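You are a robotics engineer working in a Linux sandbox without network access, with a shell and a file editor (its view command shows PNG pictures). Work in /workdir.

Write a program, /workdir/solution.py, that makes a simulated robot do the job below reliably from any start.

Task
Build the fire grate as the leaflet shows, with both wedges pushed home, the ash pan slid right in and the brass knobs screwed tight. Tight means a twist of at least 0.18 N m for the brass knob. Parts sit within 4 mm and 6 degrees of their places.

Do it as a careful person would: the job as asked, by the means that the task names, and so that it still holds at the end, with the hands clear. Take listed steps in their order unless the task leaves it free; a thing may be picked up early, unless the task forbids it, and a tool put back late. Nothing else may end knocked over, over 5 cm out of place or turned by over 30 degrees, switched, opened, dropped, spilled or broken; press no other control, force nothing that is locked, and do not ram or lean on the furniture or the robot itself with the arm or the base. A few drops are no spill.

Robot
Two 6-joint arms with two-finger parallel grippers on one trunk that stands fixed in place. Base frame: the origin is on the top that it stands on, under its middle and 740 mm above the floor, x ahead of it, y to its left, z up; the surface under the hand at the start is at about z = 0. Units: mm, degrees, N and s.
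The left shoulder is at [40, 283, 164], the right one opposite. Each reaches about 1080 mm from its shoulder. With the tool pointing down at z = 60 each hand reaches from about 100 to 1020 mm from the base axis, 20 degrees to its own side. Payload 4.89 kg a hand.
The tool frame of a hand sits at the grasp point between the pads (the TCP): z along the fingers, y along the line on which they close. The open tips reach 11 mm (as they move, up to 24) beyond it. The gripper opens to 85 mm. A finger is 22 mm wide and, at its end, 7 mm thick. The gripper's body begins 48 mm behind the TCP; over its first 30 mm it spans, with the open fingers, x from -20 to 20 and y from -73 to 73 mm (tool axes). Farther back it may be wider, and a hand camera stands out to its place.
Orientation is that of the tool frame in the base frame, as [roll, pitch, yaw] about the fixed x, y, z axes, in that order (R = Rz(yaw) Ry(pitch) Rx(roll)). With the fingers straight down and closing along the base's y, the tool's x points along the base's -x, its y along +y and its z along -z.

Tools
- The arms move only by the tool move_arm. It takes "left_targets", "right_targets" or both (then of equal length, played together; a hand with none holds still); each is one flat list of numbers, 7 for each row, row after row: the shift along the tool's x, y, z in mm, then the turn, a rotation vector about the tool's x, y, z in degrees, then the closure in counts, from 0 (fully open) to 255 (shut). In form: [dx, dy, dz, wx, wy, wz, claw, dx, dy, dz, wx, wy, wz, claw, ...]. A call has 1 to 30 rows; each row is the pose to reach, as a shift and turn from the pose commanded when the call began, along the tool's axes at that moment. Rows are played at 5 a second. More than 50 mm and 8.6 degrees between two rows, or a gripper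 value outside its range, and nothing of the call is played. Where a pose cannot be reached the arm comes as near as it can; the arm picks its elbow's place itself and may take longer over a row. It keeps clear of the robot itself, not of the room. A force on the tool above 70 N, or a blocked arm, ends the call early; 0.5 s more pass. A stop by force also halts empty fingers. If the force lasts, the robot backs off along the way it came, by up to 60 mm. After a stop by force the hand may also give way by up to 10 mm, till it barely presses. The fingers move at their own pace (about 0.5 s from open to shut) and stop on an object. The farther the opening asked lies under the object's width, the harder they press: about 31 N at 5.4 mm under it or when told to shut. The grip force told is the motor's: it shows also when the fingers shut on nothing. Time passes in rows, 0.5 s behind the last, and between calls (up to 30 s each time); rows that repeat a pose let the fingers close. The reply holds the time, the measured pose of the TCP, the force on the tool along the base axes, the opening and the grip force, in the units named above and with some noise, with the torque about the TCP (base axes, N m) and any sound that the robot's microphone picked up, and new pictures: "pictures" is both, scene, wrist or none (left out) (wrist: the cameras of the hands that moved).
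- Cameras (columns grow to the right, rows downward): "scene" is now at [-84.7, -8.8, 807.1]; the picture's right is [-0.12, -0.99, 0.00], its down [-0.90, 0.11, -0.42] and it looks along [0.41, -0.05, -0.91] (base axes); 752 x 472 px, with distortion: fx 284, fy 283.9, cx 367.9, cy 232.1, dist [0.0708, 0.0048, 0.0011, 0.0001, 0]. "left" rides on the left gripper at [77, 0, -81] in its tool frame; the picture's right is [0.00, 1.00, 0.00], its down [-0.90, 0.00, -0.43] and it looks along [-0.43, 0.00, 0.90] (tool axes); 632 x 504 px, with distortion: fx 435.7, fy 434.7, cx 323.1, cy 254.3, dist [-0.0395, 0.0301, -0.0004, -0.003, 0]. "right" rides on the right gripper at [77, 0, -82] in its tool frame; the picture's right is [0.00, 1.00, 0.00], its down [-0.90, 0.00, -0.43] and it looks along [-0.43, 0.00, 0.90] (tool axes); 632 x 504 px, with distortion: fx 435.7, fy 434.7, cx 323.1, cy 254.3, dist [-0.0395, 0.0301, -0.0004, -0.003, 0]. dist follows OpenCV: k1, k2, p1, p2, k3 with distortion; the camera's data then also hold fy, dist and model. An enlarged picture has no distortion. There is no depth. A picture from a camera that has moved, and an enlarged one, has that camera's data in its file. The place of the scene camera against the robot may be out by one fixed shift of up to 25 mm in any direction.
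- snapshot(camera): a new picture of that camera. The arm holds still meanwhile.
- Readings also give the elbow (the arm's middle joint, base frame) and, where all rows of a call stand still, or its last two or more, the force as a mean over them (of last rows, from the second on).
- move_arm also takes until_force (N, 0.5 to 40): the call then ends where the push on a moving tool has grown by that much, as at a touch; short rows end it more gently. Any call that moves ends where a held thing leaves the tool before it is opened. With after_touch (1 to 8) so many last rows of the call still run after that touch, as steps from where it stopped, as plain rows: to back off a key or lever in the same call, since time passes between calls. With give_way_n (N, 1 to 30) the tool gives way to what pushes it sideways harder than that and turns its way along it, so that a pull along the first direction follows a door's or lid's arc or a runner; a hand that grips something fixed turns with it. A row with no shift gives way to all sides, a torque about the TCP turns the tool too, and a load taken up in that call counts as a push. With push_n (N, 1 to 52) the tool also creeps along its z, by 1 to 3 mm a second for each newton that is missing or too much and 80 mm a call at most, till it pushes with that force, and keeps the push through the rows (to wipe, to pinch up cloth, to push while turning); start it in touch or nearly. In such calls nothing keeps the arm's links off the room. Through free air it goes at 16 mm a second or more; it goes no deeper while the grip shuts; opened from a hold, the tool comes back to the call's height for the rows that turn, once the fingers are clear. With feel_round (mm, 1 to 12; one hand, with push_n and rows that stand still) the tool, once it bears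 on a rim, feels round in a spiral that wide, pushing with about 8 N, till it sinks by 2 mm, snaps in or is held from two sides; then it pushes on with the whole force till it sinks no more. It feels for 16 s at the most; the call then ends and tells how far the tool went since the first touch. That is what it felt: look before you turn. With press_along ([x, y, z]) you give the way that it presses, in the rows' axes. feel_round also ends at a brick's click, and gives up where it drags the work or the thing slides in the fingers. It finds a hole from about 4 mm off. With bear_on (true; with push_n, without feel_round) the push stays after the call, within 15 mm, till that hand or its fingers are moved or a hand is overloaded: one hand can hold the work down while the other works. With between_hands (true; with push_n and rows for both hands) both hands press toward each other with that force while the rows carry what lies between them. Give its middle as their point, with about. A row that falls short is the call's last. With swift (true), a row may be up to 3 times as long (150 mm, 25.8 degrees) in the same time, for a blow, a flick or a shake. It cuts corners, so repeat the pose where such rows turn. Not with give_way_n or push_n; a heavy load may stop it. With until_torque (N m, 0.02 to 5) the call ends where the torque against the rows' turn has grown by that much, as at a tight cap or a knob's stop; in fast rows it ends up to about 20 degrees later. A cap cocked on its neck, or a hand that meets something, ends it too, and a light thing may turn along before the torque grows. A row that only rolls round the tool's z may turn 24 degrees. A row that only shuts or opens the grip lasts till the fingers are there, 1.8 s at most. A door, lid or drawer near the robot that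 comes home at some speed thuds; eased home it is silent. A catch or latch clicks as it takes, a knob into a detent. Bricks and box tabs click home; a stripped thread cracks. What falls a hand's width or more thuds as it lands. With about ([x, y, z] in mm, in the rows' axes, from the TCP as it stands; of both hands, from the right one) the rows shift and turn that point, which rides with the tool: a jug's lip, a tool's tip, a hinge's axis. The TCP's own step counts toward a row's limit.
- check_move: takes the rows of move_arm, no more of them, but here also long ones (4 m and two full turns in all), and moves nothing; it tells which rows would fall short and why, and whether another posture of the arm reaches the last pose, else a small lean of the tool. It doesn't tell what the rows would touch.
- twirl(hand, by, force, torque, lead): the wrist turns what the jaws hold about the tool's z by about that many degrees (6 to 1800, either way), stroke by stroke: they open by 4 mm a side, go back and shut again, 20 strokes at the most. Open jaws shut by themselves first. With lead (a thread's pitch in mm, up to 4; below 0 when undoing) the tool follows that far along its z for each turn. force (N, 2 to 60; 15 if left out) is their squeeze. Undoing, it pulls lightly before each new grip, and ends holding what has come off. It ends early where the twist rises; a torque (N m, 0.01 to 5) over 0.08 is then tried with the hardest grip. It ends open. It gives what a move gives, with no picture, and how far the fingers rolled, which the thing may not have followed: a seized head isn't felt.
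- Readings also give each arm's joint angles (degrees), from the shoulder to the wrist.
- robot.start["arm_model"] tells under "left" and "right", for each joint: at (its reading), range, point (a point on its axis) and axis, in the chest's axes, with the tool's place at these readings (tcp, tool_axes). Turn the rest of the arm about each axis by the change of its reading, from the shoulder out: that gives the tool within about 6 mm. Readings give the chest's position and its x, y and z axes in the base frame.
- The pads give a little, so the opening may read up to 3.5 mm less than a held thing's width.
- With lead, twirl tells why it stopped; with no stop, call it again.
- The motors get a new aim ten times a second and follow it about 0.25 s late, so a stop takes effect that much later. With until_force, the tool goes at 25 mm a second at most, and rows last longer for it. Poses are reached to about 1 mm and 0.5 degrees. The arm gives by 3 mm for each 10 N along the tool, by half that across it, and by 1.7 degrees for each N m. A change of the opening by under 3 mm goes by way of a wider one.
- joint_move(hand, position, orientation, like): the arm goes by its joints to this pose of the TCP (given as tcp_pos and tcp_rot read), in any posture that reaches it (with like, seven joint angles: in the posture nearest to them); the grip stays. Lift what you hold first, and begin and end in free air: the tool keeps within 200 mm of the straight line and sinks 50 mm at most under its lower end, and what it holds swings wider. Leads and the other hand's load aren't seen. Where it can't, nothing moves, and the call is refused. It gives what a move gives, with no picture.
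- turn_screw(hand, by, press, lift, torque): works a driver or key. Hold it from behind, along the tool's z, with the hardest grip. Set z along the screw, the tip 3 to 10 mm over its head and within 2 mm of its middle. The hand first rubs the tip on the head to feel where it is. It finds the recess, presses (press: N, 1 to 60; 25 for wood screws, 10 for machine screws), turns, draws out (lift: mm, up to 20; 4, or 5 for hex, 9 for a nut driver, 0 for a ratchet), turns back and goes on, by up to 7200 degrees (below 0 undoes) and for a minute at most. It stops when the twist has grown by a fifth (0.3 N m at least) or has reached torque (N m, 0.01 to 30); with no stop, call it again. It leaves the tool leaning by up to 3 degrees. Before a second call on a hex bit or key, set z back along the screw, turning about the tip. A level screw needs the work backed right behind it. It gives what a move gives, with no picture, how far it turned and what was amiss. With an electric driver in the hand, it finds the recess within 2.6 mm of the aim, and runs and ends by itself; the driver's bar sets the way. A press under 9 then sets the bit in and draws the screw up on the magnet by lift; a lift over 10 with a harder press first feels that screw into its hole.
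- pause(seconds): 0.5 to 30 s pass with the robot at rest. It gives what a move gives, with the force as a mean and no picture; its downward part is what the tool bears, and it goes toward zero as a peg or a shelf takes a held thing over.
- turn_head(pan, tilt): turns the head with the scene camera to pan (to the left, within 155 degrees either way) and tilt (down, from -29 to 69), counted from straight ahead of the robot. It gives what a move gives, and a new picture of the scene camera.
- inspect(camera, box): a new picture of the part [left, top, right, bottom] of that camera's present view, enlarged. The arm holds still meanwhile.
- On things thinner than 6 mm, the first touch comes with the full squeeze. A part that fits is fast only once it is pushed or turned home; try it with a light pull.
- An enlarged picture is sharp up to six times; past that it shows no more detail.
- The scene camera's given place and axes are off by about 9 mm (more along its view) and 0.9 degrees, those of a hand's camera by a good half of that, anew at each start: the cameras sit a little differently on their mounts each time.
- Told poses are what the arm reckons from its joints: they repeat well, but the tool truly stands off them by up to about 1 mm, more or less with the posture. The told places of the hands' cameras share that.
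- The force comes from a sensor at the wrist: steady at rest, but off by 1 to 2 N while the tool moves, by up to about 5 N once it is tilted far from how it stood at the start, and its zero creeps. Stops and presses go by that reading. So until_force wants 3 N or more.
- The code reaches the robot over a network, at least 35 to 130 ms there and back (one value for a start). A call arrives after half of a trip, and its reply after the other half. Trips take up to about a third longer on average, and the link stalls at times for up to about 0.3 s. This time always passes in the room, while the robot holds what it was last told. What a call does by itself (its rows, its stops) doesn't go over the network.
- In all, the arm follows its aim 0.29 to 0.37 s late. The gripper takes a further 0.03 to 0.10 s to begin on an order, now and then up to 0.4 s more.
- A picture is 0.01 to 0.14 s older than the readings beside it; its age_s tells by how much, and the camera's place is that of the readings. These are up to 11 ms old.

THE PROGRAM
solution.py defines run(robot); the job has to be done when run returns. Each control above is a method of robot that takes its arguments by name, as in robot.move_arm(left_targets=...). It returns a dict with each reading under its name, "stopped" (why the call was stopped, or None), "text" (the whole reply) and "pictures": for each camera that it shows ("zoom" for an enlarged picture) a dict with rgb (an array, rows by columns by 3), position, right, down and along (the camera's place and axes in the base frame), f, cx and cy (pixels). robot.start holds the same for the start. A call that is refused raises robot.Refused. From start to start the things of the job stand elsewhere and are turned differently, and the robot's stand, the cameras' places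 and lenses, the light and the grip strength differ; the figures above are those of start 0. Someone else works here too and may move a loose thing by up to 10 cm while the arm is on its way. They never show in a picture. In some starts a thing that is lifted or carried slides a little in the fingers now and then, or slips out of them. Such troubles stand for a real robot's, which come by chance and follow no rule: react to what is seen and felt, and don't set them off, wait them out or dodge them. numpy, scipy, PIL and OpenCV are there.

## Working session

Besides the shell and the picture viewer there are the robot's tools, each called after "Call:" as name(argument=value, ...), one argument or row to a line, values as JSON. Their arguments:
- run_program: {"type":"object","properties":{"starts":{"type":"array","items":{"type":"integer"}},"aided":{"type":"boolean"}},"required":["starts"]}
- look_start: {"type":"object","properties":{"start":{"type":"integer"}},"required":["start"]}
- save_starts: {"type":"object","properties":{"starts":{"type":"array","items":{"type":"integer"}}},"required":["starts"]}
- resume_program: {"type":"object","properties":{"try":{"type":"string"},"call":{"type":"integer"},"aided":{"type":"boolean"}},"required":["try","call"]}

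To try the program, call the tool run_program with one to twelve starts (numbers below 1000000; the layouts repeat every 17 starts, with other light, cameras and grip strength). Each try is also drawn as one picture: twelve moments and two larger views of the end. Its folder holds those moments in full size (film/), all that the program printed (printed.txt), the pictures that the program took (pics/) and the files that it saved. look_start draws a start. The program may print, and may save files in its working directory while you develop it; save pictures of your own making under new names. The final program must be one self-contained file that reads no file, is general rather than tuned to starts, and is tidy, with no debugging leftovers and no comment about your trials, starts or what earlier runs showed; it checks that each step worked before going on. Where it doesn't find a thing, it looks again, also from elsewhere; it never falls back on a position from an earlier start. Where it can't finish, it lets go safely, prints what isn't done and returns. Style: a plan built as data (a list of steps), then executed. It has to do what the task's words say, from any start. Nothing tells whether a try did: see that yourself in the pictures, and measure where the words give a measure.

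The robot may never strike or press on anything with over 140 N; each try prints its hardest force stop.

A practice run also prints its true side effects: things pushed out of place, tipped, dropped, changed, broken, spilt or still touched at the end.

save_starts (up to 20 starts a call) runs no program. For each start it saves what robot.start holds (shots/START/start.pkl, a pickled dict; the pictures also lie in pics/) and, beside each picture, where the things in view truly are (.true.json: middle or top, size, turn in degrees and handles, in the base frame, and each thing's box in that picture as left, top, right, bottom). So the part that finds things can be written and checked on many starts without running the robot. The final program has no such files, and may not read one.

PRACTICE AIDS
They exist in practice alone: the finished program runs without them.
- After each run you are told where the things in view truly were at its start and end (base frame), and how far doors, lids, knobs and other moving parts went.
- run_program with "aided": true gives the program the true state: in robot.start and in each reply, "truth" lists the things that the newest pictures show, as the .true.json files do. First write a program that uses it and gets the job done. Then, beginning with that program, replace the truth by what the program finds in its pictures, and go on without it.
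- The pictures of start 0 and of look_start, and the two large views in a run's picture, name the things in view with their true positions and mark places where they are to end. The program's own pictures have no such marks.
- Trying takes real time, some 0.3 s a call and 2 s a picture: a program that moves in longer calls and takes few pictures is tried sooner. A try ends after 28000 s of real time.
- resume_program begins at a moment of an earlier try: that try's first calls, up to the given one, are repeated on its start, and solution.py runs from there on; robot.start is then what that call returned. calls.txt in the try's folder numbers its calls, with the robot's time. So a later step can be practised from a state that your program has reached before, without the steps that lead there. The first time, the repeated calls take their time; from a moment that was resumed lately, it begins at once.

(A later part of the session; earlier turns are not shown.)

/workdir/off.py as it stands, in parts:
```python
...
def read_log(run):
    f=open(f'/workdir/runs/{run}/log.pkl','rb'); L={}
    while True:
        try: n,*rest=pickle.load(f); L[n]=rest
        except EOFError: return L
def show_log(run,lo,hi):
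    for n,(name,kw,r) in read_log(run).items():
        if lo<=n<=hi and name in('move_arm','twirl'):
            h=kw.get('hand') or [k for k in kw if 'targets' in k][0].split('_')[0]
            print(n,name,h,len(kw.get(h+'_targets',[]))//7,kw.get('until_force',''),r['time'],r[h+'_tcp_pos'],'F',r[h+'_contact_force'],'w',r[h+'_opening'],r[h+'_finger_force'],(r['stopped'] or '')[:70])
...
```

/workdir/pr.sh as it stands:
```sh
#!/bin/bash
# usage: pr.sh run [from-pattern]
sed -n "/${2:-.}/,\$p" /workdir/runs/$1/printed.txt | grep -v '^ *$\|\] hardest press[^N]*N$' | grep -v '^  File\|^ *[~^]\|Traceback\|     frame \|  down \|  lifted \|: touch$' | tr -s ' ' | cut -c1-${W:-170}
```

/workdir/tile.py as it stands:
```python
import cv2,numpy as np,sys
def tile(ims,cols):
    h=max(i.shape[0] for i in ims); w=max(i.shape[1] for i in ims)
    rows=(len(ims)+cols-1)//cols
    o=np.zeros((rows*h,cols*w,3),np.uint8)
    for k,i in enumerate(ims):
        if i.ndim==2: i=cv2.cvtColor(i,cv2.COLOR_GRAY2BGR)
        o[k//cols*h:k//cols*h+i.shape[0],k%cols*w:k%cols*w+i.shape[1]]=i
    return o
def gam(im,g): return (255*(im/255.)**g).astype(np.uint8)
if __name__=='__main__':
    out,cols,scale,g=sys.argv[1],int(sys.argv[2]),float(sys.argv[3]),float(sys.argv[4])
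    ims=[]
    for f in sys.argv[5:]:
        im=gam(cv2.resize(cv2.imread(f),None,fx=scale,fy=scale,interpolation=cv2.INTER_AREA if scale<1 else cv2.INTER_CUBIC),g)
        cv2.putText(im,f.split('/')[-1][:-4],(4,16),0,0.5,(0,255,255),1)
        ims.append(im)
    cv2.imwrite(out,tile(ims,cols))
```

Call:
run_program(
  starts=[91,92,97,98,99,100,101,103,104,105,106,110],
  aided=true,
)

```text
start 91: the program ran to its end; ended at 1723 s after 700 calls; force stops 0; side effects: none; picture: runs/029_start91/film.png
truly, at the start (base frame, mm): grate frame middle [300.0, 67.0, 44.0], turned -3.0 degrees; grate bar middle [286.0, 535.0, 20.0], turned 0.0 degrees; grate bar middle [227.0, 483.0, 20.0], turned 7.0 degrees; grate bar middle [244.0, 347.0, 20.0], turned -31.0 degrees; grate bar middle [159.0, 626.0, 20.0], turned -46.0 degrees; grate bar middle [350.0, 341.0, 20.0], turned -82.0 degrees; grate bar middle [87.0, 258.0, 20.0], turned 50.0 degrees; grate bar middle [291.0, 222.0, 20.0], turned -180.0 degrees; flat keeper middle [254.0, -205.0, 4.0], turned -83.0 degrees; bright wedge middle [346.0, -158.0, 9.0], turned 29.0 degrees; front post middle [395.0, -256.0, 69.0], turned -90.0 degrees; bright wedge middle [326.0, -324.0, 9.0], turned -38.0 degrees; front post middle [395.0, -314.0, 69.0], turned -90.0 degrees; plain rail middle [44.0, -279.0, 6.0], turned -172.0 degrees; twisted rail middle [91.0, 4.0, 6.0], turned 91.0 degrees; arched fireback middle [465.0, -210.0, 54.0], turned -90.0 degrees
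truly, at the end (base frame, mm): grate frame middle [301.0, 67.0, 44.0], turned -3.0 degrees; grate bar middle [207.0, 78.0, 63.0], turned -93.0 degrees; grate bar middle [270.0, 74.0, 63.0], turned -93.0 degrees; grate bar middle [363.0, 68.0, 63.0], turned -93.0 degrees; grate bar middle [300.0, 71.0, 63.0], turned -93.0 degrees; grate bar middle [239.0, 76.0, 63.0], turned -93.0 degrees; grate bar middle [332.0, 70.0, 63.0], turned 87.0 degrees; grate bar middle [394.0, 67.0, 63.0], turned 87.0 degrees; flat keeper middle [301.0, 71.0, 62.0], turned -3.0 degrees; bright wedge middle [178.0, 80.0, 75.0], turned 177.0 degrees; front post middle [417.0, -32.0, 83.0], turned -7.0 degrees; bright wedge middle [424.0, 65.0, 75.0], turned -4.0 degrees; front post middle [173.0, -18.0, 83.0], turned -7.0 degrees; plain rail middle [295.0, -25.0, 86.0], turned 177.0 degrees; twisted rail middle [295.0, -24.0, 132.0], turned 177.0 degrees; arched fireback middle [307.0, 165.0, 86.0], turned -4.0 degrees

start 92: the program ran to its end; ended at 1620 s after 661 calls; force stops 0; side effects: none; picture: runs/029_start92/film.png
truly, at the start (base frame, mm): grate frame middle [407.0, -47.0, 44.0], turned -96.0 degrees; grate bar middle [233.0, 395.0, 20.0], turned -179.0 degrees; grate bar middle [136.0, 44.0, 20.0], turned -123.0 degrees; grate bar middle [249.0, 331.0, 20.0], turned -20.0 degrees; grate bar middle [113.0, 215.0, 20.0], turned -146.0 degrees; grate bar middle [399.0, 470.0, 20.0], turned 17.0 degrees; grate bar middle [314.0, 150.0, 20.0], turned 0.0 degrees; grate bar middle [285.0, 122.0, 20.0], turned 0.0 degrees; flat keeper middle [310.0, -371.0, 4.0], turned -90.0 degrees; bright wedge middle [384.0, -237.0, 9.0], turned -32.0 degrees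; front post middle [445.0, -406.0, 69.0], turned -90.0 degrees; bright wedge middle [438.0, -306.0, 9.0], turned -120.0 degrees; front post middle [445.0, -464.0, 69.0], turned -90.0 degrees; plain rail middle [247.0, -417.0, 6.0], turned -86.0 degrees; twisted rail middle [147.0, -228.0, 6.0], turned 74.0 degrees; arched fireback middle [515.0, -360.0, 54.0], turned -90.0 degrees
truly, at the end (base frame, mm): grate frame middle [407.0, -47.0, 44.0], turned -96.0 degrees; grate bar middle [415.0, -17.0, 63.0], turned -6.0 degrees; grate bar middle [403.0, -141.0, 63.0], turned 174.0 degrees; grate bar middle [422.0, 45.0, 63.0], turned -6.0 degrees; grate bar middle [412.0, -48.0, 63.0], turned 174.0 degrees; grate bar middle [409.0, -79.0, 63.0], turned -6.0 degrees; grate bar middle [419.0, 14.0, 63.0], turned -6.0 degrees; grate bar middle [406.0, -110.0, 63.0], turned -6.0 degrees; flat keeper middle [412.0, -48.0, 62.0], turned -96.0 degrees; bright wedge middle [425.0, 75.0, 75.0], turned 84.0 degrees; front post middle [328.0, 84.0, 83.0], turned -100.0 degrees; bright wedge middle [399.0, -170.0, 75.0], turned -96.0 degrees; front post middle [303.0, -159.0, 83.0], turned -100.0 degrees; plain rail middle [316.0, -37.0, 86.0], turned -96.0 degrees; twisted rail middle [316.0, -38.0, 132.0], turned 84.0 degrees; arched fireback middle [504.0, -57.0, 86.0], turned -96.0 degrees

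start 97: the program ran to its end; ended at 1388 s after 566 calls; force stops 0; side effects: none; picture: runs/029_start97/film.png
truly, at the start (base frame, mm): grate frame middle [367.0, 32.0, 44.0], turned -89.0 degrees; grate bar middle [313.0, 434.0, 20.0], turned -178.0 degrees; grate bar middle [235.0, 543.0, 20.0], turned -160.0 degrees; grate bar middle [307.0, 400.0, 20.0], turned 1.0 degrees; grate bar middle [190.0, 132.0, 20.0], turned 82.0 degrees; grate bar middle [186.0, 322.0, 20.0], turned 94.0 degrees; grate bar middle [302.0, 353.0, 20.0], turned 10.0 degrees; grate bar middle [316.0, 274.0, 20.0], turned 22.0 degrees; flat keeper middle [307.0, -273.0, 4.0], turned -88.0 degrees; bright wedge middle [373.0, -179.0, 9.0], turned 136.0 degrees; front post middle [445.0, -306.0, 69.0], turned -90.0 degrees; bright wedge middle [395.0, -273.0, 9.0], turned -87.0 degrees; front post middle [445.0, -364.0, 69.0], turned -90.0 degrees; plain rail middle [254.0, -273.0, 6.0], turned -90.0 degrees; twisted rail middle [132.0, -179.0, 6.0], turned -65.0 degrees; arched fireback middle [515.0, -260.0, 54.0], turned -90.0 degrees
truly, at the end (base frame, mm): grate frame middle [367.0, 32.0, 44.0], turned -89.0 degrees; grate bar middle [372.0, 64.0, 63.0], turned -179.0 degrees; grate bar middle [373.0, -30.0, 63.0], turned 1.0 degrees; grate bar middle [372.0, 1.0, 63.0], turned 1.0 degrees; grate bar middle [371.0, 95.0, 63.0], turned -179.0 degrees; grate bar middle [372.0, 33.0, 63.0], turned -179.0 degrees; grate bar middle [371.0, 126.0, 63.0], turned 1.0 degrees; grate bar middle [374.0, -61.0, 63.0], turned 1.0 degrees; flat keeper middle [372.0, 32.0, 62.0], turned -89.0 degrees; bright wedge middle [371.0, 155.0, 75.0], turned 91.0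 degrees; front post middle [277.0, -91.0, 83.0], turned -92.0 degrees; bright wedge middle [374.0, -91.0, 75.0], turned -90.0 degrees; front post middle [274.0, 153.0, 83.0], turned -3.0 degrees; plain rail middle [275.0, 31.0, 86.0], turned 91.0 degrees; twisted rail middle [274.0, 31.0, 132.0], turned -89.0 degrees; arched fireback middle [465.0, 33.0, 86.0], turned -89.0 degrees

start 98: the program ran to its end; ended at 1426 s after 606 calls; force stops 0; side effects: none; picture: runs/029_start98/film.png
truly, at the start (base frame, mm): grate frame middle [334.0, 83.0, 44.0], turned 89.0 degrees; grate bar middle [157.0, 180.0, 20.0], turned -122.0 degrees; grate bar middle [282.0, 408.0, 20.0], turned -6.0 degrees; grate bar middle [332.0, 508.0, 20.0], turned -51.0 degrees; grate bar middle [286.0, 342.0, 20.0], turned -1.0 degrees; grate bar middle [265.0, 291.0, 20.0], turned -4.0 degrees; grate bar middle [509.0, 147.0, 20.0], turned -103.0 degrees; grate bar middle [129.0, -6.0, 20.0], turned 91.0 degrees; flat keeper middle [307.0, -265.0, 4.0], turned -89.0 degrees; bright wedge middle [380.0, -150.0, 9.0], turned -107.0 degrees; front post middle [445.0, -306.0, 69.0], turned -90.0 degrees; bright wedge middle [386.0, -313.0, 9.0], turned -104.0 degrees; front post middle [445.0, -364.0, 69.0], turned -90.0 degrees; plain rail middle [257.0, -262.0, 6.0], turned -88.0 degrees; twisted rail middle [135.0, -222.0, 6.0], turned 119.0 degrees; arched fireback middle [515.0, -260.0, 54.0], turned -90.0 degrees
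truly, at the end (base frame, mm): grate frame middle [334.0, 83.0, 44.0], turned 89.0 degrees; grate bar middle [327.0, -11.0, 63.0], turned 179.0 degrees; grate bar middle [328.0, 52.0, 63.0], turned -1.0 degrees; grate bar middle [330.0, 176.0, 63.0], turned 179.0 degrees; grate bar middle [329.0, 145.0, 63.0], turned -1.0 degrees; grate bar middle [329.0, 114.0, 63.0], turned -1.0 degrees; grate bar middle [328.0, 20.0, 63.0], turned 179.0 degrees; grate bar middle [329.0, 83.0, 63.0], turned 179.0 degrees; flat keeper middle [329.0, 82.0, 62.0], turned -91.0 degrees; bright wedge middle [327.0, -41.0, 75.0], turned -91.0 degrees; front post middle [424.0, -41.0, 83.0], turned -93.0 degrees; bright wedge middle [331.0, 206.0, 75.0], turned 89.0 degrees; front post middle [427.0, 203.0, 83.0], turned -94.0 degrees; plain rail middle [426.0, 81.0, 86.0], turned -91.0 degrees; twisted rail middle [426.0, 82.0, 132.0], turned 89.0 degrees; arched fireback middle [235.0, 84.0, 86.0], turned 89.0 degrees

start 99: the program ran to its end; ended at 1491 s after 595 calls; force stops 0; side effects: none; picture: runs/029_start99/film.png
truly, at the start (base frame, mm): grate frame middle [418.0, 50.0, 44.0], turned -87.0 degrees; grate bar middle [303.0, 547.0, 20.0], turned -166.0 degrees; grate bar middle [359.0, 469.0, 20.0], turned 21.0 degrees; grate bar middle [271.0, 326.0, 20.0], turned 86.0 degrees; grate bar middle [363.0, 292.0, 20.0], turned 84.0 degrees; grate bar middle [208.0, 283.0, 20.0], turned -104.0 degrees; grate bar middle [127.0, 203.0, 20.0], turned 71.0 degrees; grate bar middle [173.0, 36.0, 20.0], turned 152.0 degrees; flat keeper middle [459.0, -447.0, 4.0], turned 179.0 degrees; bright wedge middle [435.0, -188.0, 9.0], turned -2.0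 degrees; front post middle [445.0, -306.0, 69.0], turned -90.0 degrees; bright wedge middle [372.0, -298.0, 9.0], turned -89.0 degrees; front post middle [445.0, -364.0, 69.0], turned -90.0 degrees; plain rail middle [253.0, -283.0, 6.0], turned -90.0 degrees; twisted rail middle [153.0, -167.0, 6.0], turned 93.0 degrees; arched fireback middle [515.0, -260.0, 54.0], turned -90.0 degrees
truly, at the end (base frame, mm): grate frame middle [418.0, 50.0, 44.0], turned -87.0 degrees; grate bar middle [428.0, -43.0, 63.0], turned 3.0 degrees; grate bar middle [418.0, 144.0, 63.0], turned 3.0 degrees; grate bar middle [425.0, 19.0, 63.0], turned 3.0 degrees; grate bar middle [419.0, 112.0, 63.0], turned 3.0 degrees; grate bar middle [422.0, 50.0, 63.0], turned 3.0 degrees; grate bar middle [421.0, 81.0, 63.0], turned -177.0 degrees; grate bar middle [426.0, -12.0, 63.0], turned -177.0 degrees; flat keeper middle [423.0, 50.0, 62.0], turned -87.0 degrees; bright wedge middle [416.0, 173.0, 75.0], turned 93.0 degrees; front post middle [333.0, -77.0, 83.0], turned -90.0 degrees; bright wedge middle [430.0, -73.0, 75.0], turned -87.0 degrees; front post middle [319.0, 167.0, 83.0], turned -1.0 degrees; plain rail middle [326.0, 44.0, 86.0], turned -87.0 degrees; twisted rail middle [326.0, 45.0, 132.0], turned 93.0 degrees; arched fireback middle [515.0, 56.0, 86.0], turned -87.0 degrees

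start 100: the program ran to its end; ended at 1531 s after 618 calls; force stops 0; side effects: none; picture: runs/029_start100/film.png
truly, at the start (base frame, mm): grate frame middle [406.0, 46.0, 44.0], turned -87.0 degrees; grate bar middle [381.0, 526.0, 20.0], turned -87.0 degrees; grate bar middle [410.0, 319.0, 20.0], turned 86.0 degrees; grate bar middle [248.0, 430.0, 20.0], turned -4.0 degrees; grate bar middle [221.0, 348.0, 20.0], turned 20.0 degrees; grate bar middle [245.0, 165.0, 20.0], turned -101.0 degrees; grate bar middle [239.0, -37.0, 20.0], turned 87.0 degrees; grate bar middle [126.0, 51.0, 20.0], turned -65.0 degrees; flat keeper middle [307.0, -257.0, 4.0], turned -101.0 degrees; bright wedge middle [381.0, -165.0, 9.0], turned -85.0 degrees; front post middle [445.0, -306.0, 69.0], turned -90.0 degrees; bright wedge middle [389.0, -287.0, 9.0], turned 137.0 degrees; front post middle [445.0, -364.0, 69.0], turned -90.0 degrees; plain rail middle [81.0, -212.0, 6.0], turned -124.0 degrees; twisted rail middle [227.0, -292.0, 6.0], turned -91.0 degrees; arched fireback middle [515.0, -260.0, 54.0], turned -90.0 degrees
truly, at the end (base frame, mm): grate frame middle [406.0, 46.0, 44.0], turned -87.0 degrees; grate bar middle [407.0, 139.0, 63.0], turned -177.0 degrees; grate bar middle [411.0, 46.0, 63.0], turned 3.0 degrees; grate bar middle [414.0, -16.0, 63.0], turned 3.0 degrees; grate bar middle [410.0, 78.0, 63.0], turned 3.0 degrees; grate bar middle [408.0, 109.0, 63.0], turned 3.0 degrees; grate bar middle [415.0, -47.0, 63.0], turned -177.0 degrees; grate bar middle [413.0, 15.0, 63.0], turned 3.0 degrees; flat keeper middle [412.0, 46.0, 62.0], turned -87.0 degrees; bright wedge middle [417.0, -77.0, 75.0], turned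 -87.0 degrees; front post middle [320.0, -80.0, 83.0], turned -90.0 degrees; bright wedge middle [406.0, 169.0, 75.0], turned 93.0 degrees; front post middle [309.0, 164.0, 83.0], turned -1.0 degrees; plain rail middle [315.0, 42.0, 86.0], turned 93.0 degrees; twisted rail middle [314.0, 41.0, 132.0], turned -87.0 degrees; arched fireback middle [504.0, 51.0, 86.0], turned -87.0 degrees

start 101: the program ran to its end; ended at 1419 s after 594 calls; force stops 0; side effects: none; picture: runs/029_start101/film.png
truly, at the start (base frame, mm): grate frame middle [399.0, 68.0, 44.0], turned -93.0 degrees; grate bar middle [280.0, 290.0, 20.0], turned -14.0 degrees; grate bar middle [259.0, 412.0, 20.0], turned -15.0 degrees; grate bar middle [275.0, 353.0, 20.0], turned 8.0 degrees; grate bar middle [131.0, 57.0, 20.0], turned -7.0 degrees; grate bar middle [177.0, 154.0, 20.0], turned -154.0 degrees; flat keeper middle [266.0, -275.0, 4.0], turned -86.0 degrees; bright wedge middle [366.0, -184.0, 9.0], turned -117.0 degrees; front post middle [445.0, -306.0, 69.0], turned -90.0 degrees; bright wedge middle [351.0, -303.0, 9.0], turned 151.0 degrees; front post middle [445.0, -364.0, 69.0], turned -90.0 degrees; plain rail middle [46.0, -193.0, 6.0], turned 106.0 degrees; twisted rail middle [183.0, -217.0, 6.0], turned -105.0 degrees; arched fireback middle [515.0, -260.0, 54.0], turned -90.0 degrees; ash pan middle [571.0, 375.0, 14.0], turned 40.0 degrees; brass knob middle [451.0, -143.0, 17.0], turned -39.0 degrees
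truly, at the end (base frame, mm): grate frame middle [399.0, 68.0, 44.0], turned -93.0 degrees; grate bar middle [409.0, 161.0, 63.0], turned 177.0 degrees; grate bar middle [402.0, 36.0, 63.0], turned -3.0 degrees; grate bar middle [406.0, 99.0, 63.0], turned 177.0 degrees; grate bar middle [400.0, 6.0, 63.0], turned -3.0 degrees; grate bar middle [407.0, 130.0, 63.0], turned 177.0 degrees; grate bar middle [404.0, 68.0, 63.0], turned -3.0 degrees; grate bar middle [399.0, -25.0, 63.0], turned 177.0 degrees; flat keeper middle [404.0, 68.0, 62.0], turned -93.0 degrees; bright wedge middle [397.0, -55.0, 75.0], turned -94.0 degrees; front post middle [300.0, -49.0, 83.0], turned -97.0 degrees; bright wedge middle [411.0, 191.0, 75.0], turned 87.0 degrees; front post middle [313.0, 195.0, 83.0], turned -6.0 degrees; plain rail middle [307.0, 73.0, 86.0], turned -93.0 degrees; twisted rail middle [307.0, 73.0, 132.0], turned -93.0 degrees; arched fireback middle [496.0, 63.0, 86.0], turned -93.0 degrees

start 103: the program ran to its end; ended at 1545 s after 636 calls; force stops 0; side effects: none; picture: runs/029_start103/film.png
truly, at the start (base frame, mm): grate frame middle [354.0, 19.0, 44.0], turned -101.0 degrees; grate bar middle [251.0, 471.0, 20.0], turned 163.0 degrees; grate bar middle [261.0, 396.0, 20.0], turned -7.0 degrees; grate bar middle [232.0, 329.0, 20.0], turned 3.0 degrees; grate bar middle [134.0, 288.0, 20.0], turned -3.0 degrees; grate bar middle [200.0, 252.0, 20.0], turned -3.0 degrees; grate bar middle [154.0, 204.0, 20.0], turned -3.0 degrees; grate bar middle [146.0, 30.0, 20.0], turned 124.0 degrees; flat keeper middle [265.0, -320.0, 4.0], turned -90.0 degrees; bright wedge middle [317.0, -221.0, 9.0], turned 125.0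 degrees; front post middle [395.0, -356.0, 69.0], turned -90.0 degrees; bright wedge middle [336.0, -316.0, 9.0], turned 124.0 degrees; front post middle [395.0, -414.0, 69.0], turned -90.0 degrees; plain rail middle [205.0, -315.0, 6.0], turned 92.0 degrees; twisted rail middle [105.0, -226.0, 6.0], turned -107.0 degrees; arched fireback middle [465.0, -310.0, 54.0], turned -90.0 degrees
truly, at the end (base frame, mm): grate frame middle [354.0, 19.0, 44.0], turned -101.0 degrees; grate bar middle [348.0, -43.0, 63.0], turned 170.0 degrees; grate bar middle [342.0, -74.0, 63.0], turned -11.0 degrees; grate bar middle [377.0, 110.0, 63.0], turned -11.0 degrees; grate bar middle [359.0, 18.0, 63.0], turned -10.0 degrees; grate bar middle [365.0, 49.0, 63.0], turned -11.0 degrees; grate bar middle [370.0, 80.0, 63.0], turned -11.0 degrees; grate bar middle [354.0, -13.0, 63.0], turned 169.0 degrees; flat keeper middle [359.0, 18.0, 62.0], turned -101.0 degrees; bright wedge middle [337.0, -103.0, 75.0], turned -101.0 degrees; front post middle [241.0, -84.0, 83.0], turned -103.0 degrees; bright wedge middle [382.0, 140.0, 75.0], turned 79.0 degrees; front post middle [286.0, 156.0, 83.0], turned -14.0 degrees; plain rail middle [264.0, 36.0, 86.0], turned -101.0 degrees; twisted rail middle [264.0, 36.0, 132.0], turned -100.0 degrees; arched fireback middle [451.0, 2.0, 86.0], turned -101.0 degrees

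start 104: the program ran to its end; ended at 1511 s after 594 calls; force stops 0; side effects: none; picture: runs/029_start104/film.png
truly, at the start (base frame, mm): grate frame middle [395.0, 59.0, 44.0], turned -89.0 degrees; grate bar middle [70.0, 199.0, 20.0], turned 89.0 degrees; grate bar middle [198.0, 408.0, 20.0], turned 126.0 degrees; grate bar middle [287.0, 258.0, 20.0], turned -12.0 degrees; grate bar middle [173.0, 119.0, 20.0], turned 138.0 degrees; grate bar middle [156.0, 10.0, 20.0], turned 174.0 degrees; flat keeper middle [429.0, -464.0, 4.0], turned -178.0 degrees; bright wedge middle [367.0, -183.0, 9.0], turned 123.0 degrees; front post middle [445.0, -306.0, 69.0], turned -90.0 degrees; bright wedge middle [364.0, -284.0, 9.0], turned -65.0 degrees; front post middle [445.0, -364.0, 69.0], turned -90.0 degrees; plain rail middle [250.0, -297.0, 6.0], turned -73.0 degrees; twisted rail middle [112.0, -190.0, 6.0], turned 78.0 degrees; arched fireback middle [515.0, -260.0, 54.0], turned -90.0 degrees; ash pan middle [515.0, 415.0, 14.0], turned -84.0 degrees; brass knob middle [425.0, -126.0, 17.0], turned 178.0 degrees
truly, at the end (base frame, mm): grate frame middle [395.0, 59.0, 44.0], turned -89.0 degrees; grate bar middle [399.0, 90.0, 63.0], turned -179.0 degrees; grate bar middle [401.0, 59.0, 63.0], turned 1.0 degrees; grate bar middle [399.0, 152.0, 63.0], turned 1.0 degrees; grate bar middle [401.0, 28.0, 63.0], turned -179.0 degrees; grate bar middle [402.0, -35.0, 63.0], turned 1.0 degrees; grate bar middle [400.0, 121.0, 63.0], turned -179.0 degrees; grate bar middle [401.0, -4.0, 63.0], turned -179.0 degrees; flat keeper middle [400.0, 59.0, 62.0], turned -89.0 degrees; bright wedge middle [398.0, 182.0, 75.0], turned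 90.0 degrees; front post middle [305.0, -64.0, 83.0], turned -92.0 degrees; bright wedge middle [402.0, -64.0, 75.0], turned -89.0 degrees; front post middle [302.0, 179.0, 83.0], turned -3.0 degrees; plain rail middle [303.0, 58.0, 86.0], turned 91.0 degrees; twisted rail middle [303.0, 58.0, 132.0], turned -89.0 degrees; arched fireback middle [493.0, 61.0, 86.0], turned -89.0 degrees

start 105: the program ran to its end; ended at 1441 s after 597 calls; force stops 0; side effects: none; picture: runs/029_start105/film.png
truly, at the start (base frame, mm): grate frame middle [409.0, -27.0, 44.0], turned -87.0 degrees; grate bar middle [293.0, 332.0, 20.0], turned -2.0 degrees; grate bar middle [118.0, 264.0, 20.0], turned -178.0 degrees; grate bar middle [284.0, 422.0, 20.0], turned 146.0 degrees; grate bar middle [323.0, 250.0, 20.0], turned -9.0 degrees; grate bar middle [224.0, -28.0, 20.0], turned -61.0 degrees; grate bar middle [263.0, 175.0, 20.0], turned 12.0 degrees; grate bar middle [126.0, 85.0, 20.0], turned 166.0 degrees; flat keeper middle [302.0, -384.0, 4.0], turned -89.0 degrees; bright wedge middle [421.0, -286.0, 9.0], turned 88.0 degrees; front post middle [445.0, -406.0, 69.0], turned -90.0 degrees; bright wedge middle [389.0, -378.0, 9.0], turned 137.0 degrees; front post middle [445.0, -464.0, 69.0], turned -90.0 degrees; plain rail middle [199.0, -363.0, 6.0], turned -82.0 degrees; twisted rail middle [76.0, -221.0, 6.0], turned -95.0 degrees; arched fireback middle [515.0, -360.0, 54.0], turned -90.0 degrees
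truly, at the end (base frame, mm): grate frame middle [409.0, -27.0, 44.0], turned -87.0 degrees; grate bar middle [419.0, -120.0, 63.0], turned 3.0 degrees; grate bar middle [414.0, -27.0, 63.0], turned -177.0 degrees; grate bar middle [415.0, -59.0, 63.0], turned -177.0 degrees; grate bar middle [410.0, 66.0, 63.0], turned 3.0 degrees; grate bar middle [418.0, -89.0, 63.0], turned 3.0 degrees; grate bar middle [411.0, 35.0, 63.0], turned 3.0 degrees; grate bar middle [412.0, 4.0, 63.0], turned -177.0 degrees; flat keeper middle [414.0, -27.0, 62.0], turned -87.0 degrees; bright wedge middle [421.0, -150.0, 75.0], turned -87.0 degrees; front post middle [311.0, 90.0, 83.0], turned -90.0 degrees; bright wedge middle [408.0, 96.0, 75.0], turned 93.0 degrees; front post middle [323.0, -154.0, 83.0], turned -91.0 degrees; plain rail middle [317.0, -32.0, 86.0], turned -87.0 degrees; twisted rail middle [317.0, -32.0, 132.0], turned 93.0 degrees; arched fireback middle [507.0, -23.0, 86.0], turned -87.0 degrees

start 106: the program ran to its end; ended at 1621 s after 638 calls; force stops 0; side effects: none; picture: runs/029_start106/film.png
truly, at the start (base frame, mm): grate frame middle [323.0, -69.0, 44.0], turned 9.0 degrees; grate bar middle [240.0, 467.0, 20.0], turned -171.0 degrees; grate bar middle [95.0, 303.0, 20.0], turned -178.0 degrees; grate bar middle [232.0, 124.0, 20.0], turned 176.0 degrees; grate bar middle [222.0, 255.0, 20.0], turned 2.0 degrees; grate bar middle [287.0, 211.0, 20.0], turned 7.0 degrees; grate bar middle [266.0, 172.0, 20.0], turned -1.0 degrees; grate bar middle [462.0, 138.0, 20.0], turned 17.0 degrees; flat keeper middle [317.0, -488.0, 4.0], turned 98.0 degrees; bright wedge middle [346.0, -294.0, 9.0], turned -113.0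 degrees; front post middle [445.0, -406.0, 69.0], turned -90.0 degrees; bright wedge middle [397.0, -382.0, 9.0], turned -97.0 degrees; front post middle [445.0, -464.0, 69.0], turned -90.0 degrees; plain rail middle [260.0, -370.0, 6.0], turned -90.0 degrees; twisted rail middle [185.0, -382.0, 6.0], turned -85.0 degrees; arched fireback middle [515.0, -360.0, 54.0], turned -90.0 degrees
truly, at the end (base frame, mm): grate frame middle [323.0, -69.0, 44.0], turned 9.0 degrees; grate bar middle [353.0, -59.0, 63.0], turned 99.0 degrees; grate bar middle [323.0, -64.0, 63.0], turned 99.0 degrees; grate bar middle [261.0, -73.0, 63.0], turned 99.0 degrees; grate bar middle [292.0, -69.0, 63.0], turned 98.0 degrees; grate bar middle [384.0, -54.0, 63.0], turned -81.0 degrees; grate bar middle [414.0, -50.0, 63.0], turned -82.0 degrees; grate bar middle [230.0, -78.0, 63.0], turned 98.0 degrees; flat keeper middle [322.0, -64.0, 62.0], turned -171.0 degrees; bright wedge middle [201.0, -82.0, 75.0], turned -171.0 degrees; front post middle [217.0, -178.0, 83.0], turned 5.0 degrees; bright wedge middle [444.0, -45.0, 75.0], turned 9.0 degrees; front post middle [458.0, -141.0, 83.0], turned 5.0 degrees; plain rail middle [337.0, -159.0, 86.0], turned 9.0 degrees; twisted rail middle [338.0, -160.0, 132.0], turned -172.0 degrees; arched fireback middle [309.0, 28.0, 86.0], turned 9.0 degrees

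start 110: the program ran to its end; ended at 1487 s after 606 calls; force stops 0; side effects: none; picture: runs/029_start110/film.png
truly, at the start (base frame, mm): grate frame middle [380.0, 52.0, 44.0], turned -84.0 degrees; grate bar middle [430.0, 532.0, 20.0], turned 177.0 degrees; grate bar middle [263.0, 273.0, 20.0], turned -13.0 degrees; grate bar middle [331.0, 381.0, 20.0], turned -7.0 degrees; grate bar middle [336.0, 449.0, 20.0], turned -3.0 degrees; grate bar middle [123.0, 167.0, 20.0], turned 47.0 degrees; grate bar middle [285.0, 222.0, 20.0], turned 0.0 degrees; flat keeper middle [299.0, -280.0, 4.0], turned -85.0 degrees; bright wedge middle [392.0, -158.0, 9.0], turned -65.0 degrees; front post middle [445.0, -306.0, 69.0], turned -90.0 degrees; bright wedge middle [380.0, -265.0, 9.0], turned 96.0 degrees; front post middle [445.0, -364.0, 69.0], turned -90.0 degrees; plain rail middle [158.0, -397.0, 6.0], turned -91.0 degrees; twisted rail middle [176.0, -83.0, 6.0], turned 104.0 degrees; arched fireback middle [515.0, -260.0, 54.0], turned -90.0 degrees; ash pan middle [564.0, 366.0, 14.0], turned 157.0 degrees
truly, at the end (base frame, mm): grate frame middle [380.0, 52.0, 44.0], turned -85.0 degrees; grate bar middle [386.0, 53.0, 63.0], turned 5.0 degrees; grate bar middle [392.0, -9.0, 63.0], turned 5.0 degrees; grate bar middle [376.0, 146.0, 63.0], turned 5.0 degrees; grate bar middle [379.0, 115.0, 63.0], turned 5.0 degrees; grate bar middle [394.0, -40.0, 63.0], turned -175.0 degrees; grate bar middle [382.0, 84.0, 63.0], turned 5.0 degrees; grate bar middle [388.0, 22.0, 63.0], turned 5.0 degrees; flat keeper middle [385.0, 53.0, 62.0], turned -84.0 degrees; bright wedge middle [373.0, 175.0, 75.0], turned 95.0 degrees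; front post middle [300.0, -78.0, 83.0], turned -87.0 degrees; bright wedge middle [397.0, -70.0, 75.0], turned -85.0 degrees; front post middle [277.0, 165.0, 83.0], turned 2.0 degrees; plain rail middle [288.0, 44.0, 86.0], turned 95.0 degrees; twisted rail middle [289.0, 44.0, 132.0], turned 96.0 degrees; arched fireback middle [477.0, 62.0, 86.0], turned -85.0 degrees
```

```bash
cd /workdir; for s in 91 92 97 98 99 100 101 103 104 105 106 110; do echo "== $s"; grep -E "Trouble|@ |BUG|built|Not done|found|doubt" runs/029_start$s/printed.txt | cut -c1-170; grep -E "^(ash pan home|.* knob home|.* wedge home)" runs/029_start$s/printed.txt | sed 's/ mm from its place//' | tr '\n' ';'; echo; done
```

```text
== 91
   doubt pan [302.  61.  13.] 0.62 0.9
Trouble: the right arm ended 286 mm short (stopped in row 1 (right hand): the held thing left the tool; the commanded pose is now the measured one)
   @ 569 perform/start_knob/lower/fetch/travel/follow 
   found knob 3.18 [ 378.5 -180.7   12. ] [-0.4  0.9  0.3]
The grate is built.
CK 09 left wedge home call 262 t 513.4 cpu 40;left wedge home: 2.9;CK 11 right wedge home call 298 t 573.0 cpu 43;right wedge home: 2.5;ash pan home: 1.5;CK 20 left knob home call 611 t 1260.3 cpu 94;left knob home: 0.3;CK 22 right knob home call 665 t 1527.5 cpu 100;right knob home: 0.2;
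== 92
Trouble: the left arm ended 126 mm short (stopped in row 10 (left hand): the held thing left the tool; the commanded pose is now the measured one)
   @ 58 perform/set_in/lower/fetch/travel/follow 
   found bar 2.28 [293.5 300.2  19.6] [0. 0. 1.]
Trouble: the keeper did not come up (stopped in row 11 (right hand): the held thing left the tool; the commanded pose is now the measured one)
   @ 239 perform/set_in/lower/fetch/pick_up/take 
   found keeper 2.99 [ 310.  -371.4    4. ] [ 0. -0.  1.]
   doubt pan [402. -47.  13.] 0.63 1.9
The grate is built.
CK 09 left wedge home call 318 t 696.7 cpu 143;left wedge home: 2.6;CK 11 right wedge home call 356 t 761.0 cpu 145;right wedge home: 2.8;ash pan home: 1.2;CK 20 left knob home call 580 t 1202.1 cpu 168;left knob home: 0.4;CK 22 right knob home call 624 t 1429.7 cpu 172;right knob home: 0.5;
== 97
The grate is built.
CK 09 left wedge home call 257 t 481.3 cpu 39;left wedge home: 3.2;CK 11 right wedge home call 298 t 553.7 cpu 41;right wedge home: 2.7;ash pan home: 1.1;CK 20 left knob home call 486 t 952.7 cpu 62;left knob home: 0.3;CK 22 right knob home call 531 t 1191.5 cpu 65;right knob home: 0.3;
== 98
The grate is built.
CK 09 left wedge home call 263 t 474.1 cpu 44;left wedge home: 2.3;CK 11 right wedge home call 306 t 555.9 cpu 49;right wedge home: 2.3;ash pan home: 1.0;CK 20 left knob home call 499 t 954.0 cpu 68;left knob home: 0.3;CK 22 right knob home call 568 t 1236.9 cpu 74;right knob home: 0.5;
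== 99
Trouble: the knob did not come up (stopped in row 7 (left hand): the force on the tool changed by as much as was asked; the commanded pose now lies on the row's line, as 
   @ 474 perform/start_knob/lower/fetch/pick_up/take 
Trouble: the left arm ended 301 mm short (stopped in row 3 (left hand): the held thing left the tool; the commanded pose is now the measured one)
   @ 476 review/free_hands/park/reach/follow 
   found knob 3.48 [ 353.3 -180.2   17.2] [-0. -0.  1.]
The grate is built.
CK 09 left wedge home call 266 t 520.9 cpu 54;left wedge home: 2.7;CK 11 right wedge home call 308 t 595.7 cpu 57;right wedge home: 2.1;ash pan home: 0.9;CK 20 left knob home call 517 t 1052.6 cpu 83;left knob home: 0.2;CK 22 right knob home call 558 t 1285.7 cpu 87;right knob home: 0.2;
== 100
Trouble: the left arm ended 58 mm short (stopped in row 15 (left hand): the held thing left the tool; the commanded pose is now the measured one)
   @ 100 perform/set_in/lower/fetch/travel/follow 
   found bar 2.58 [391.6 233.2   6.4] [-0.  1.  0.]
Trouble: the bar did not come up (stopped in row 11 (left hand): the held thing left the tool; the commanded pose is now the measured one)
   @ 207 perform/set_in/lower/fetch/pick_up/hand_over/take 
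   found bar 2.9 [389.9 234.1   6.5] [-0.  1.  0.]
The grate is built.
CK 09 left wedge home call 320 t 640.5 cpu 74;left wedge home: 3.0;CK 11 right wedge home call 360 t 708.1 cpu 76;right wedge home: 2.6;ash pan home: 1.3;CK 20 left knob home call 540 t 1081.8 cpu 96;left knob home: 0.5;CK 22 right knob home call 583 t 1327.0 cpu 103;right knob home: 0.7;
== 101
Trouble: the fingers closed to 0.0 mm on the keeper
   @ 209 perform/set_in/lower/fetch/pick_up/take/grip 
   doubt keeper [ 266. -274.    4.] 0.02 3.7
   found keeper 2.65 [ 211.3 -340.7    4.7] [-0. -0.  1.]
The grate is built.
CK 09 left wedge home call 284 t 539.9 cpu 45;left wedge home: 2.3;CK 11 right wedge home call 324 t 610.6 cpu 47;right wedge home: 2.4;ash pan home: 1.1;CK 20 left knob home call 515 t 1001.5 cpu 69;left knob home: 0.3;CK 22 right knob home call 557 t 1220.6 cpu 72;right knob home: 0.5;
== 103
Trouble: the left arm ended 114 mm short (stopped in row 7 (left hand): the held thing left the tool; the commanded pose is now the measured one)
   @ 102 perform/set_in/lower/fetch/travel/follow 
   found bar 2.71 [160.6 202.1  19.9] [-0.  0.  1.]
The grate is built.
CK 09 left wedge home call 286 t 561.8 cpu 64;left wedge home: 2.2;CK 11 right wedge home call 328 t 636.2 cpu 65;right wedge home: 2.6;ash pan home: 1.0;CK 20 left knob home call 559 t 1120.3 cpu 87;left knob home: 0.4;CK 22 right knob home call 601 t 1345.2 cpu 92;right knob home: 0.6;
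== 104
The grate is built.
CK 09 left wedge home call 260 t 506.9 cpu 42;left wedge home: 2.5;CK 11 right wedge home call 300 t 580.6 cpu 45;right wedge home: 2.6;ash pan home: 0.9;CK 20 left knob home call 513 t 1069.0 cpu 67;left knob home: 0.3;CK 22 right knob home call 557 t 1303.9 cpu 70;right knob home: 0.8;
== 105
The grate is built.
CK 09 left wedge home call 268 t 498.7 cpu 45;left wedge home: 2.5;CK 11 right wedge home call 307 t 567.5 cpu 47;right wedge home: 2.6;ash pan home: 1.1;CK 20 left knob home call 517 t 1020.4 cpu 72;left knob home: 0.3;CK 22 right knob home call 562 t 1251.5 cpu 75;right knob home: 0.4;
== 106
Trouble: the fingers closed to 0.0 mm on the keeper
   @ 214 perform/set_in/lower/fetch/pick_up/take/grip 
   doubt keeper [ 317. -489.    4.] 0.05 4.7
   found keeper 2.65 [ 385.5 -485.2    4.8] [ 0. -0. -1.]
The grate is built.
CK 09 left wedge home call 285 t 581.8 cpu 62;left wedge home: 2.9;CK 11 right wedge home call 348 t 711.2 cpu 68;right wedge home: 2.6;ash pan home: 1.2;CK 20 left knob home call 563 t 1192.0 cpu 101;left knob home: 0.9;CK 22 right knob home call 603 t 1425.9 cpu 103;right knob home: 0.3;
== 110
The grate is built.
CK 09 left wedge home call 268 t 495.2 cpu 37;left wedge home: 3.0;CK 11 right wedge home call 318 t 577.5 cpu 39;right wedge home: 2.4;ash pan home: 1.3;CK 20 left knob home call 526 t 1040.8 cpu 68;left knob home: 0.2;CK 22 right knob home call 569 t 1270.8 cpu 70;right knob home: 0.3;
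```

View /workdir/runs/029_start98/film.png

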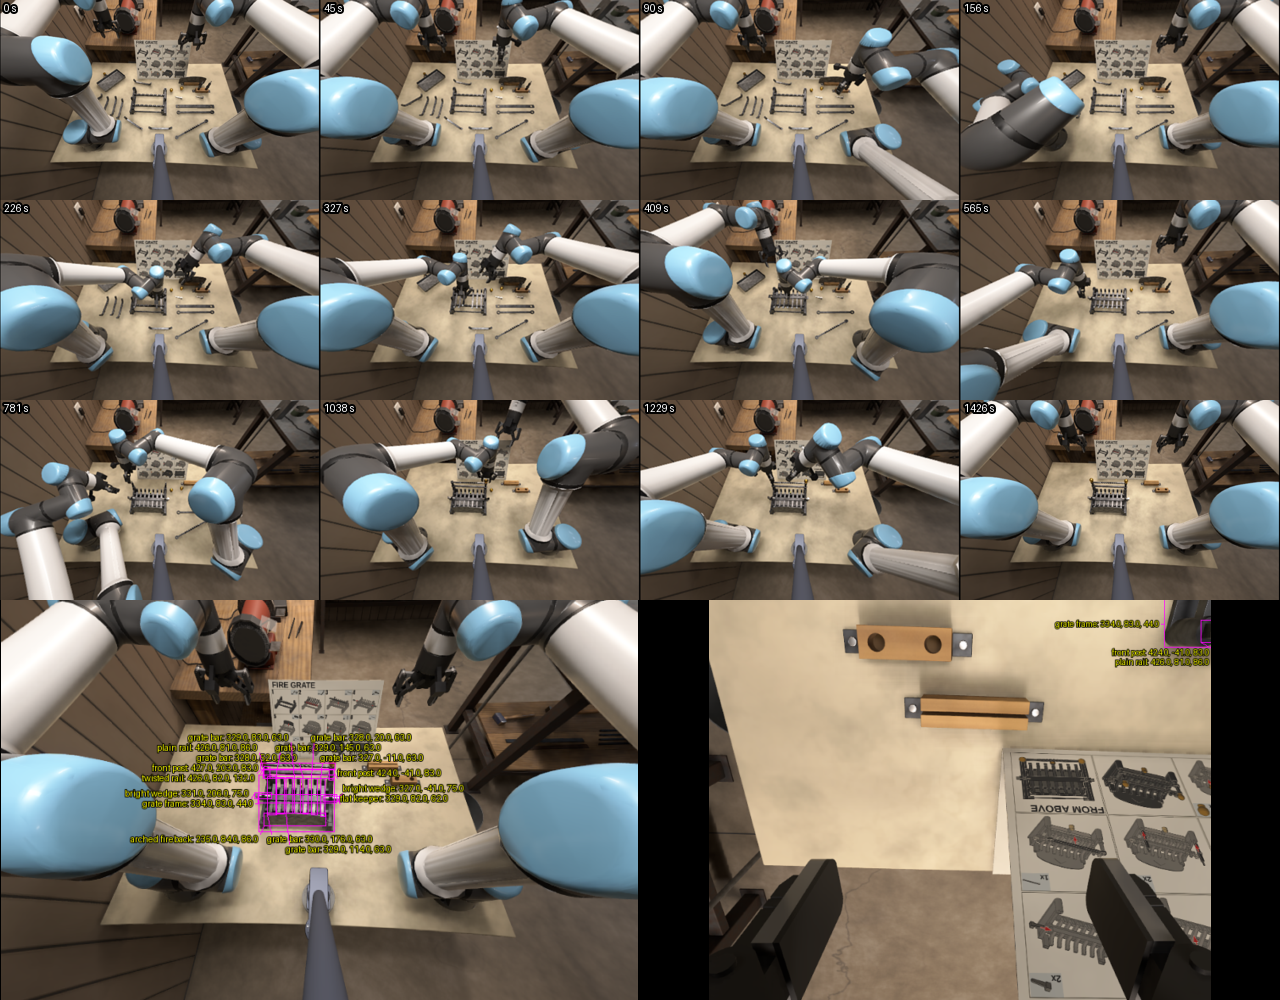

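```bash
cd /workdir; W=190 ./pr.sh 029_start99 "CK 19" | head -16; python3 - <<'E'
from off import *
show_log('029_start99',470,478)
L=read_log('029_start99')
for n in (474,475,476): print([l for l in L[n][2]['text'].split('\n') if not l.startswith(('left_','right_','chest','head'))])
E
W=190 ./pr.sh 029_start98 "CK 21" | head -40
```

```text
CK 19 left knob in call 466 t 910.7 cpu 73
 move knob [ 352. -180. 0.] left at [ 0. 0. 32.3] z [ 0. 0. -1.] open 50 cost 1.4
 look 470 0.88 [-0.8 -0.4 0. 0. 0. -0.6]
Trouble: the knob did not come up (stopped in row 7 (left hand): the force on the tool changed by as much as was asked; the commanded pose now lies on the row's line, as far along as the too
 @ 474 perform/start_knob/lower/fetch/pick_up/take 
CK 19_474 left knob in call 474 t 929.9 cpu 74
 [476] stopped in row 3 (left hand): the held thing left the tool; the commanded pose is now the measured one
Trouble: the left arm ended 301 mm short (stopped in row 3 (left hand): the held thing left the tool; the commanded pose is now the measured one)
 @ 476 review/free_hands/park/reach/follow 
CK 19_476 left knob in call 476 t 932.7 cpu 74
 leaflet 0.6 7
 found knob 3.48 [ 353.3 -180.2 17.2] [-0. -0. 1.]
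 move knob [ 353. -180. 0.] left at [ 0. 0. 32.3] z [ 0. 0. -1.] open 50 cost 1.3
 look 497 0.9 [-0.3 -0.1 0. 0. 0. -0.2]
 grip 506 [0.91, 0.88] [-0.3 0. 0.3 0. 1.1 0. ]
 lean [-0.4 0. ] 0.07
471 move_arm left 5  924.0 [352.7, -179.8, 74.4] F [0.2, 0.3, 0.3] w 50.5 0.1 
472 move_arm left 9 6 926.5 [352.8, -180.1, 32.2] F [-0.4, 0.6, 0.8] w 50.5 0.0 
473 move_arm left 2  927.8 [353.0, -180.5, 32.5] F [-1.0, 0.7, 0.6] w 27.3 39.4 
474 move_arm left 13 16 929.9 [352.4, -180.1, 57.6] F [-1.3, 1.1, 4.1] w 0.0 29.9 stopped in row 7 (left hand): the force on the tool changed by as much
475 move_arm left 2  931.1 [352.4, -180.1, 57.6] F [-0.8, 0.8, 4.4] w 0.0 30.5 
476 move_arm left 15  932.7 [352.5, -180.2, 61.1] F [-0.5, 0.6, 0.1] w 0.0 32.6 stopped in row 3 (left hand): the held thing left the tool; the comman
477 move_arm left 2  934.0 [352.5, -180.1, 61.1] F [-0.4, 0.3, -0.3] w 8.1 0.1 
478 move_arm left 13 12 937.3 [352.1, -180.1, 121.5] F [-0.4, 0.7, -0.8] w 8.1 0.1 
['time: 929.9', "left joints allow a turn about the tool's z of: [30.0, -310.0]", "stopped in row 7 (left hand): the force on the tool changed by as much as was asked; the commanded pose now lies on the row's line, as far along as the tool got"]
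['time: 931.1', "left joints allow a turn about the tool's z of: [30.0, -310.0]"]
['time: 932.7', "left joints allow a turn about the tool's z of: [30.0, -310.0]", 'stopped in row 3 (left hand): the held thing left the tool; the commanded pose is now the measured one']
CK 21 right knob in call 520 t 1108.5 cpu 69
 move knob [440. -92. 0.] right at [-3.1 0. 31.9] z [ 0.3 0. -1. ] open 50 cost 1.8
 look 523 0.91 [0.6 0.1 0. 0. 0. 0.3]
 move knob [ 380. -105. 0.] left at [ 0. 0. 32.3] z [ 0. 0. -1.] open 50 cost 1.0
 look 548 0.91 [ 0.1 -0.2 0. 0. 0. 0.3]
 grip 557 [0.92, 0.87] [-0.2 0.1 -0.3 0.1 -0.8 -0. ]
 lean [ 0.2 -0.1] -0.06
 in 560 [ 0.6 0. -6.3 0.1 0. 0.2] F [ 0.2 -0.4 0.3] M [2. 2. 1.] w 27.2
 [561] fingers rolled: 540.0 strokes: 4
 seat 567 [0.94, 1.01] [-0.1 -0.1 4.2 -0. -0. 0. ]
right knob in: 4.2 mm from its place
CK 22 right knob home call 568 t 1236.9 cpu 74
 move knob [428. 203. 142.] left at [ 0. 0. 32.3] z [ 0. 0. -1.] open 50 cost 0.7
 seat 575 [0.94, 1.01] [-0.3 -0.2 4.5 0. 0. 0. ]
 [579] fingers rolled: 1150.0 strokes: 7
 [580] fingers rolled: 486.0 strokes: 5 stopped: the twist at the wrist rose to the torque asked for
 [581] fingers rolled: 0.0 strokes: 2 stopped: the twist at the wrist rose to the torque asked for
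 seat 587 [0.9, 0.97] [ 0.2 -0.4 -0.2 0. 0. -0. ]
right knob home: 0.5 mm from its place
 leaflet 0.69 4
The grate is built.
```

```bash
cd /workdir; W=190 ./pr.sh 029_start106 "CK 10" | head -30; grep -h "wedge caught" runs/02[89]*/printed.txt | wc -l; for r in runs/02[89]*; do awk -v r=$r '/^CK/{if(n>1)print r,ck,n; ck=$0; n=0} /^ +in [0-9]/{n++}' $r/printed.txt; done
```

```text
CK 10 right wedge in call 291 t 592.8 cpu 63
 move wedge [ 395. -403. 0.] right at [36.3 0. 28.1] z [-0.3 0. -1. ] open 19.2 cost 4.2
 look 293 0.9 [ 0.4 0.6 0. 0. 0. -1.5]
 move wedge [ 380. -154. 0.] right at [ 3.1 0. 28.1] z [-0.3 0. -1. ] open 35.4 cost 3.0
 look 320 0.97 [-0.7 0.3 0. 0. 0. -0.4]
 grip 329 [0.91, 0.86] [-0.3 -0.1 -0.1 0.1 0.7 0.2]
 crept 341 12.4 12.1 False F [ 1.5 0.6 -1.8] M [ -5. -10. -1.] w 14.1
 seat 347 [0.94, 1.02] [ 2.6 -0.1 -0. 0. 0. -0.1]
right wedge in: 2.6 mm from its place
CK 11 right wedge home call 348 t 711.2 cpu 68
 move wedge [465. -42. 66.] right at [-2. 0. 27.6] z [ 0. 0. -1.] open 35.4 cost 1.4
 seat 354 [0.89, 0.97] [ 2.5 -0.3 0. 0. -0. 0.1]
right wedge home: 2.6 mm from its place
CK 12 fireback call 355 t 724.8 cpu 69
 move fireback [ 515. -360. 8.] right at [ 0. 0. 78.6] z [ 0. 0. -1.] open 27 cost 0.9
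 look 358 0.97 [ 0.1 -0.6 0. 0. 0. -0. ]
 grip 367 [0.92, 0.87] [ 0.1 0.2 -0.5 0. -0. 0. ]
 in 370 [-0. 0.4 -0.3 0.1 -0.1 -0.3] F [-0.2 0.1 -2.9] M [ 2. -5. 5.] w 5.8
 seat 376 [0.88, 0.95] [-0.1 0.1 0. -0. 0. 0.1]
fireback: 0.2 mm from its place
CK 13 ash pan in call 377 t 769.3 cpu 70
 move pan [501. 302. 0.] left at [ 0. -73.3 28.6] z [ 0. 0. -1.] open 36 cost 1.6
 look 380 0.92 [ 0.7 -0.1 0. 0. 0. -0. ]
 grip 386 [0.91, 0.87] [ 0.3 0.4 -0.1 0. 0.2 0.1]
 grip 394 [0.46, 0.66, 0.6] [-1.8 -0.4 2.9 -1.6 -8.5 -0.5]
 pan 396 0 F [-1.2 -0.4 -5.6] M [-23. -20. 2.] w 14.1
 pan 397 1 F [-1. 0.4 -5.7] M [-32. -20. 1.] w 14.1
 pan 398 2 F [-0.7 -1.6 -3.3] M [ 9. -40. -10.] w 14.1
 pan 399 3 F [-1.6 -1.1 -3. ] M [ 0. -47. -6.] w 14.1
 pan 400 4 F [-0.9 -1.1 -2.5] M [ 14. -52. -15.] w 14.1
2
runs/028_start85 CK 12 fireback call 321 t 736.0 cpu 67 2
runs/028_start89 CK 12 fireback call 358 t 877.7 cpu 89 2
runs/029_start103 CK 12 fireback call 347 t 662.9 cpu 66 2
runs/029_start110 CK 03 bar 6 call 116 t 226.5 cpu 23 2
runs/029_start92 CK 07_239 keeper call 239 t 552.9 cpu 133 2
runs/029_start98 CK 01 bar 7 call 72 t 148.1 cpu 22 2
```

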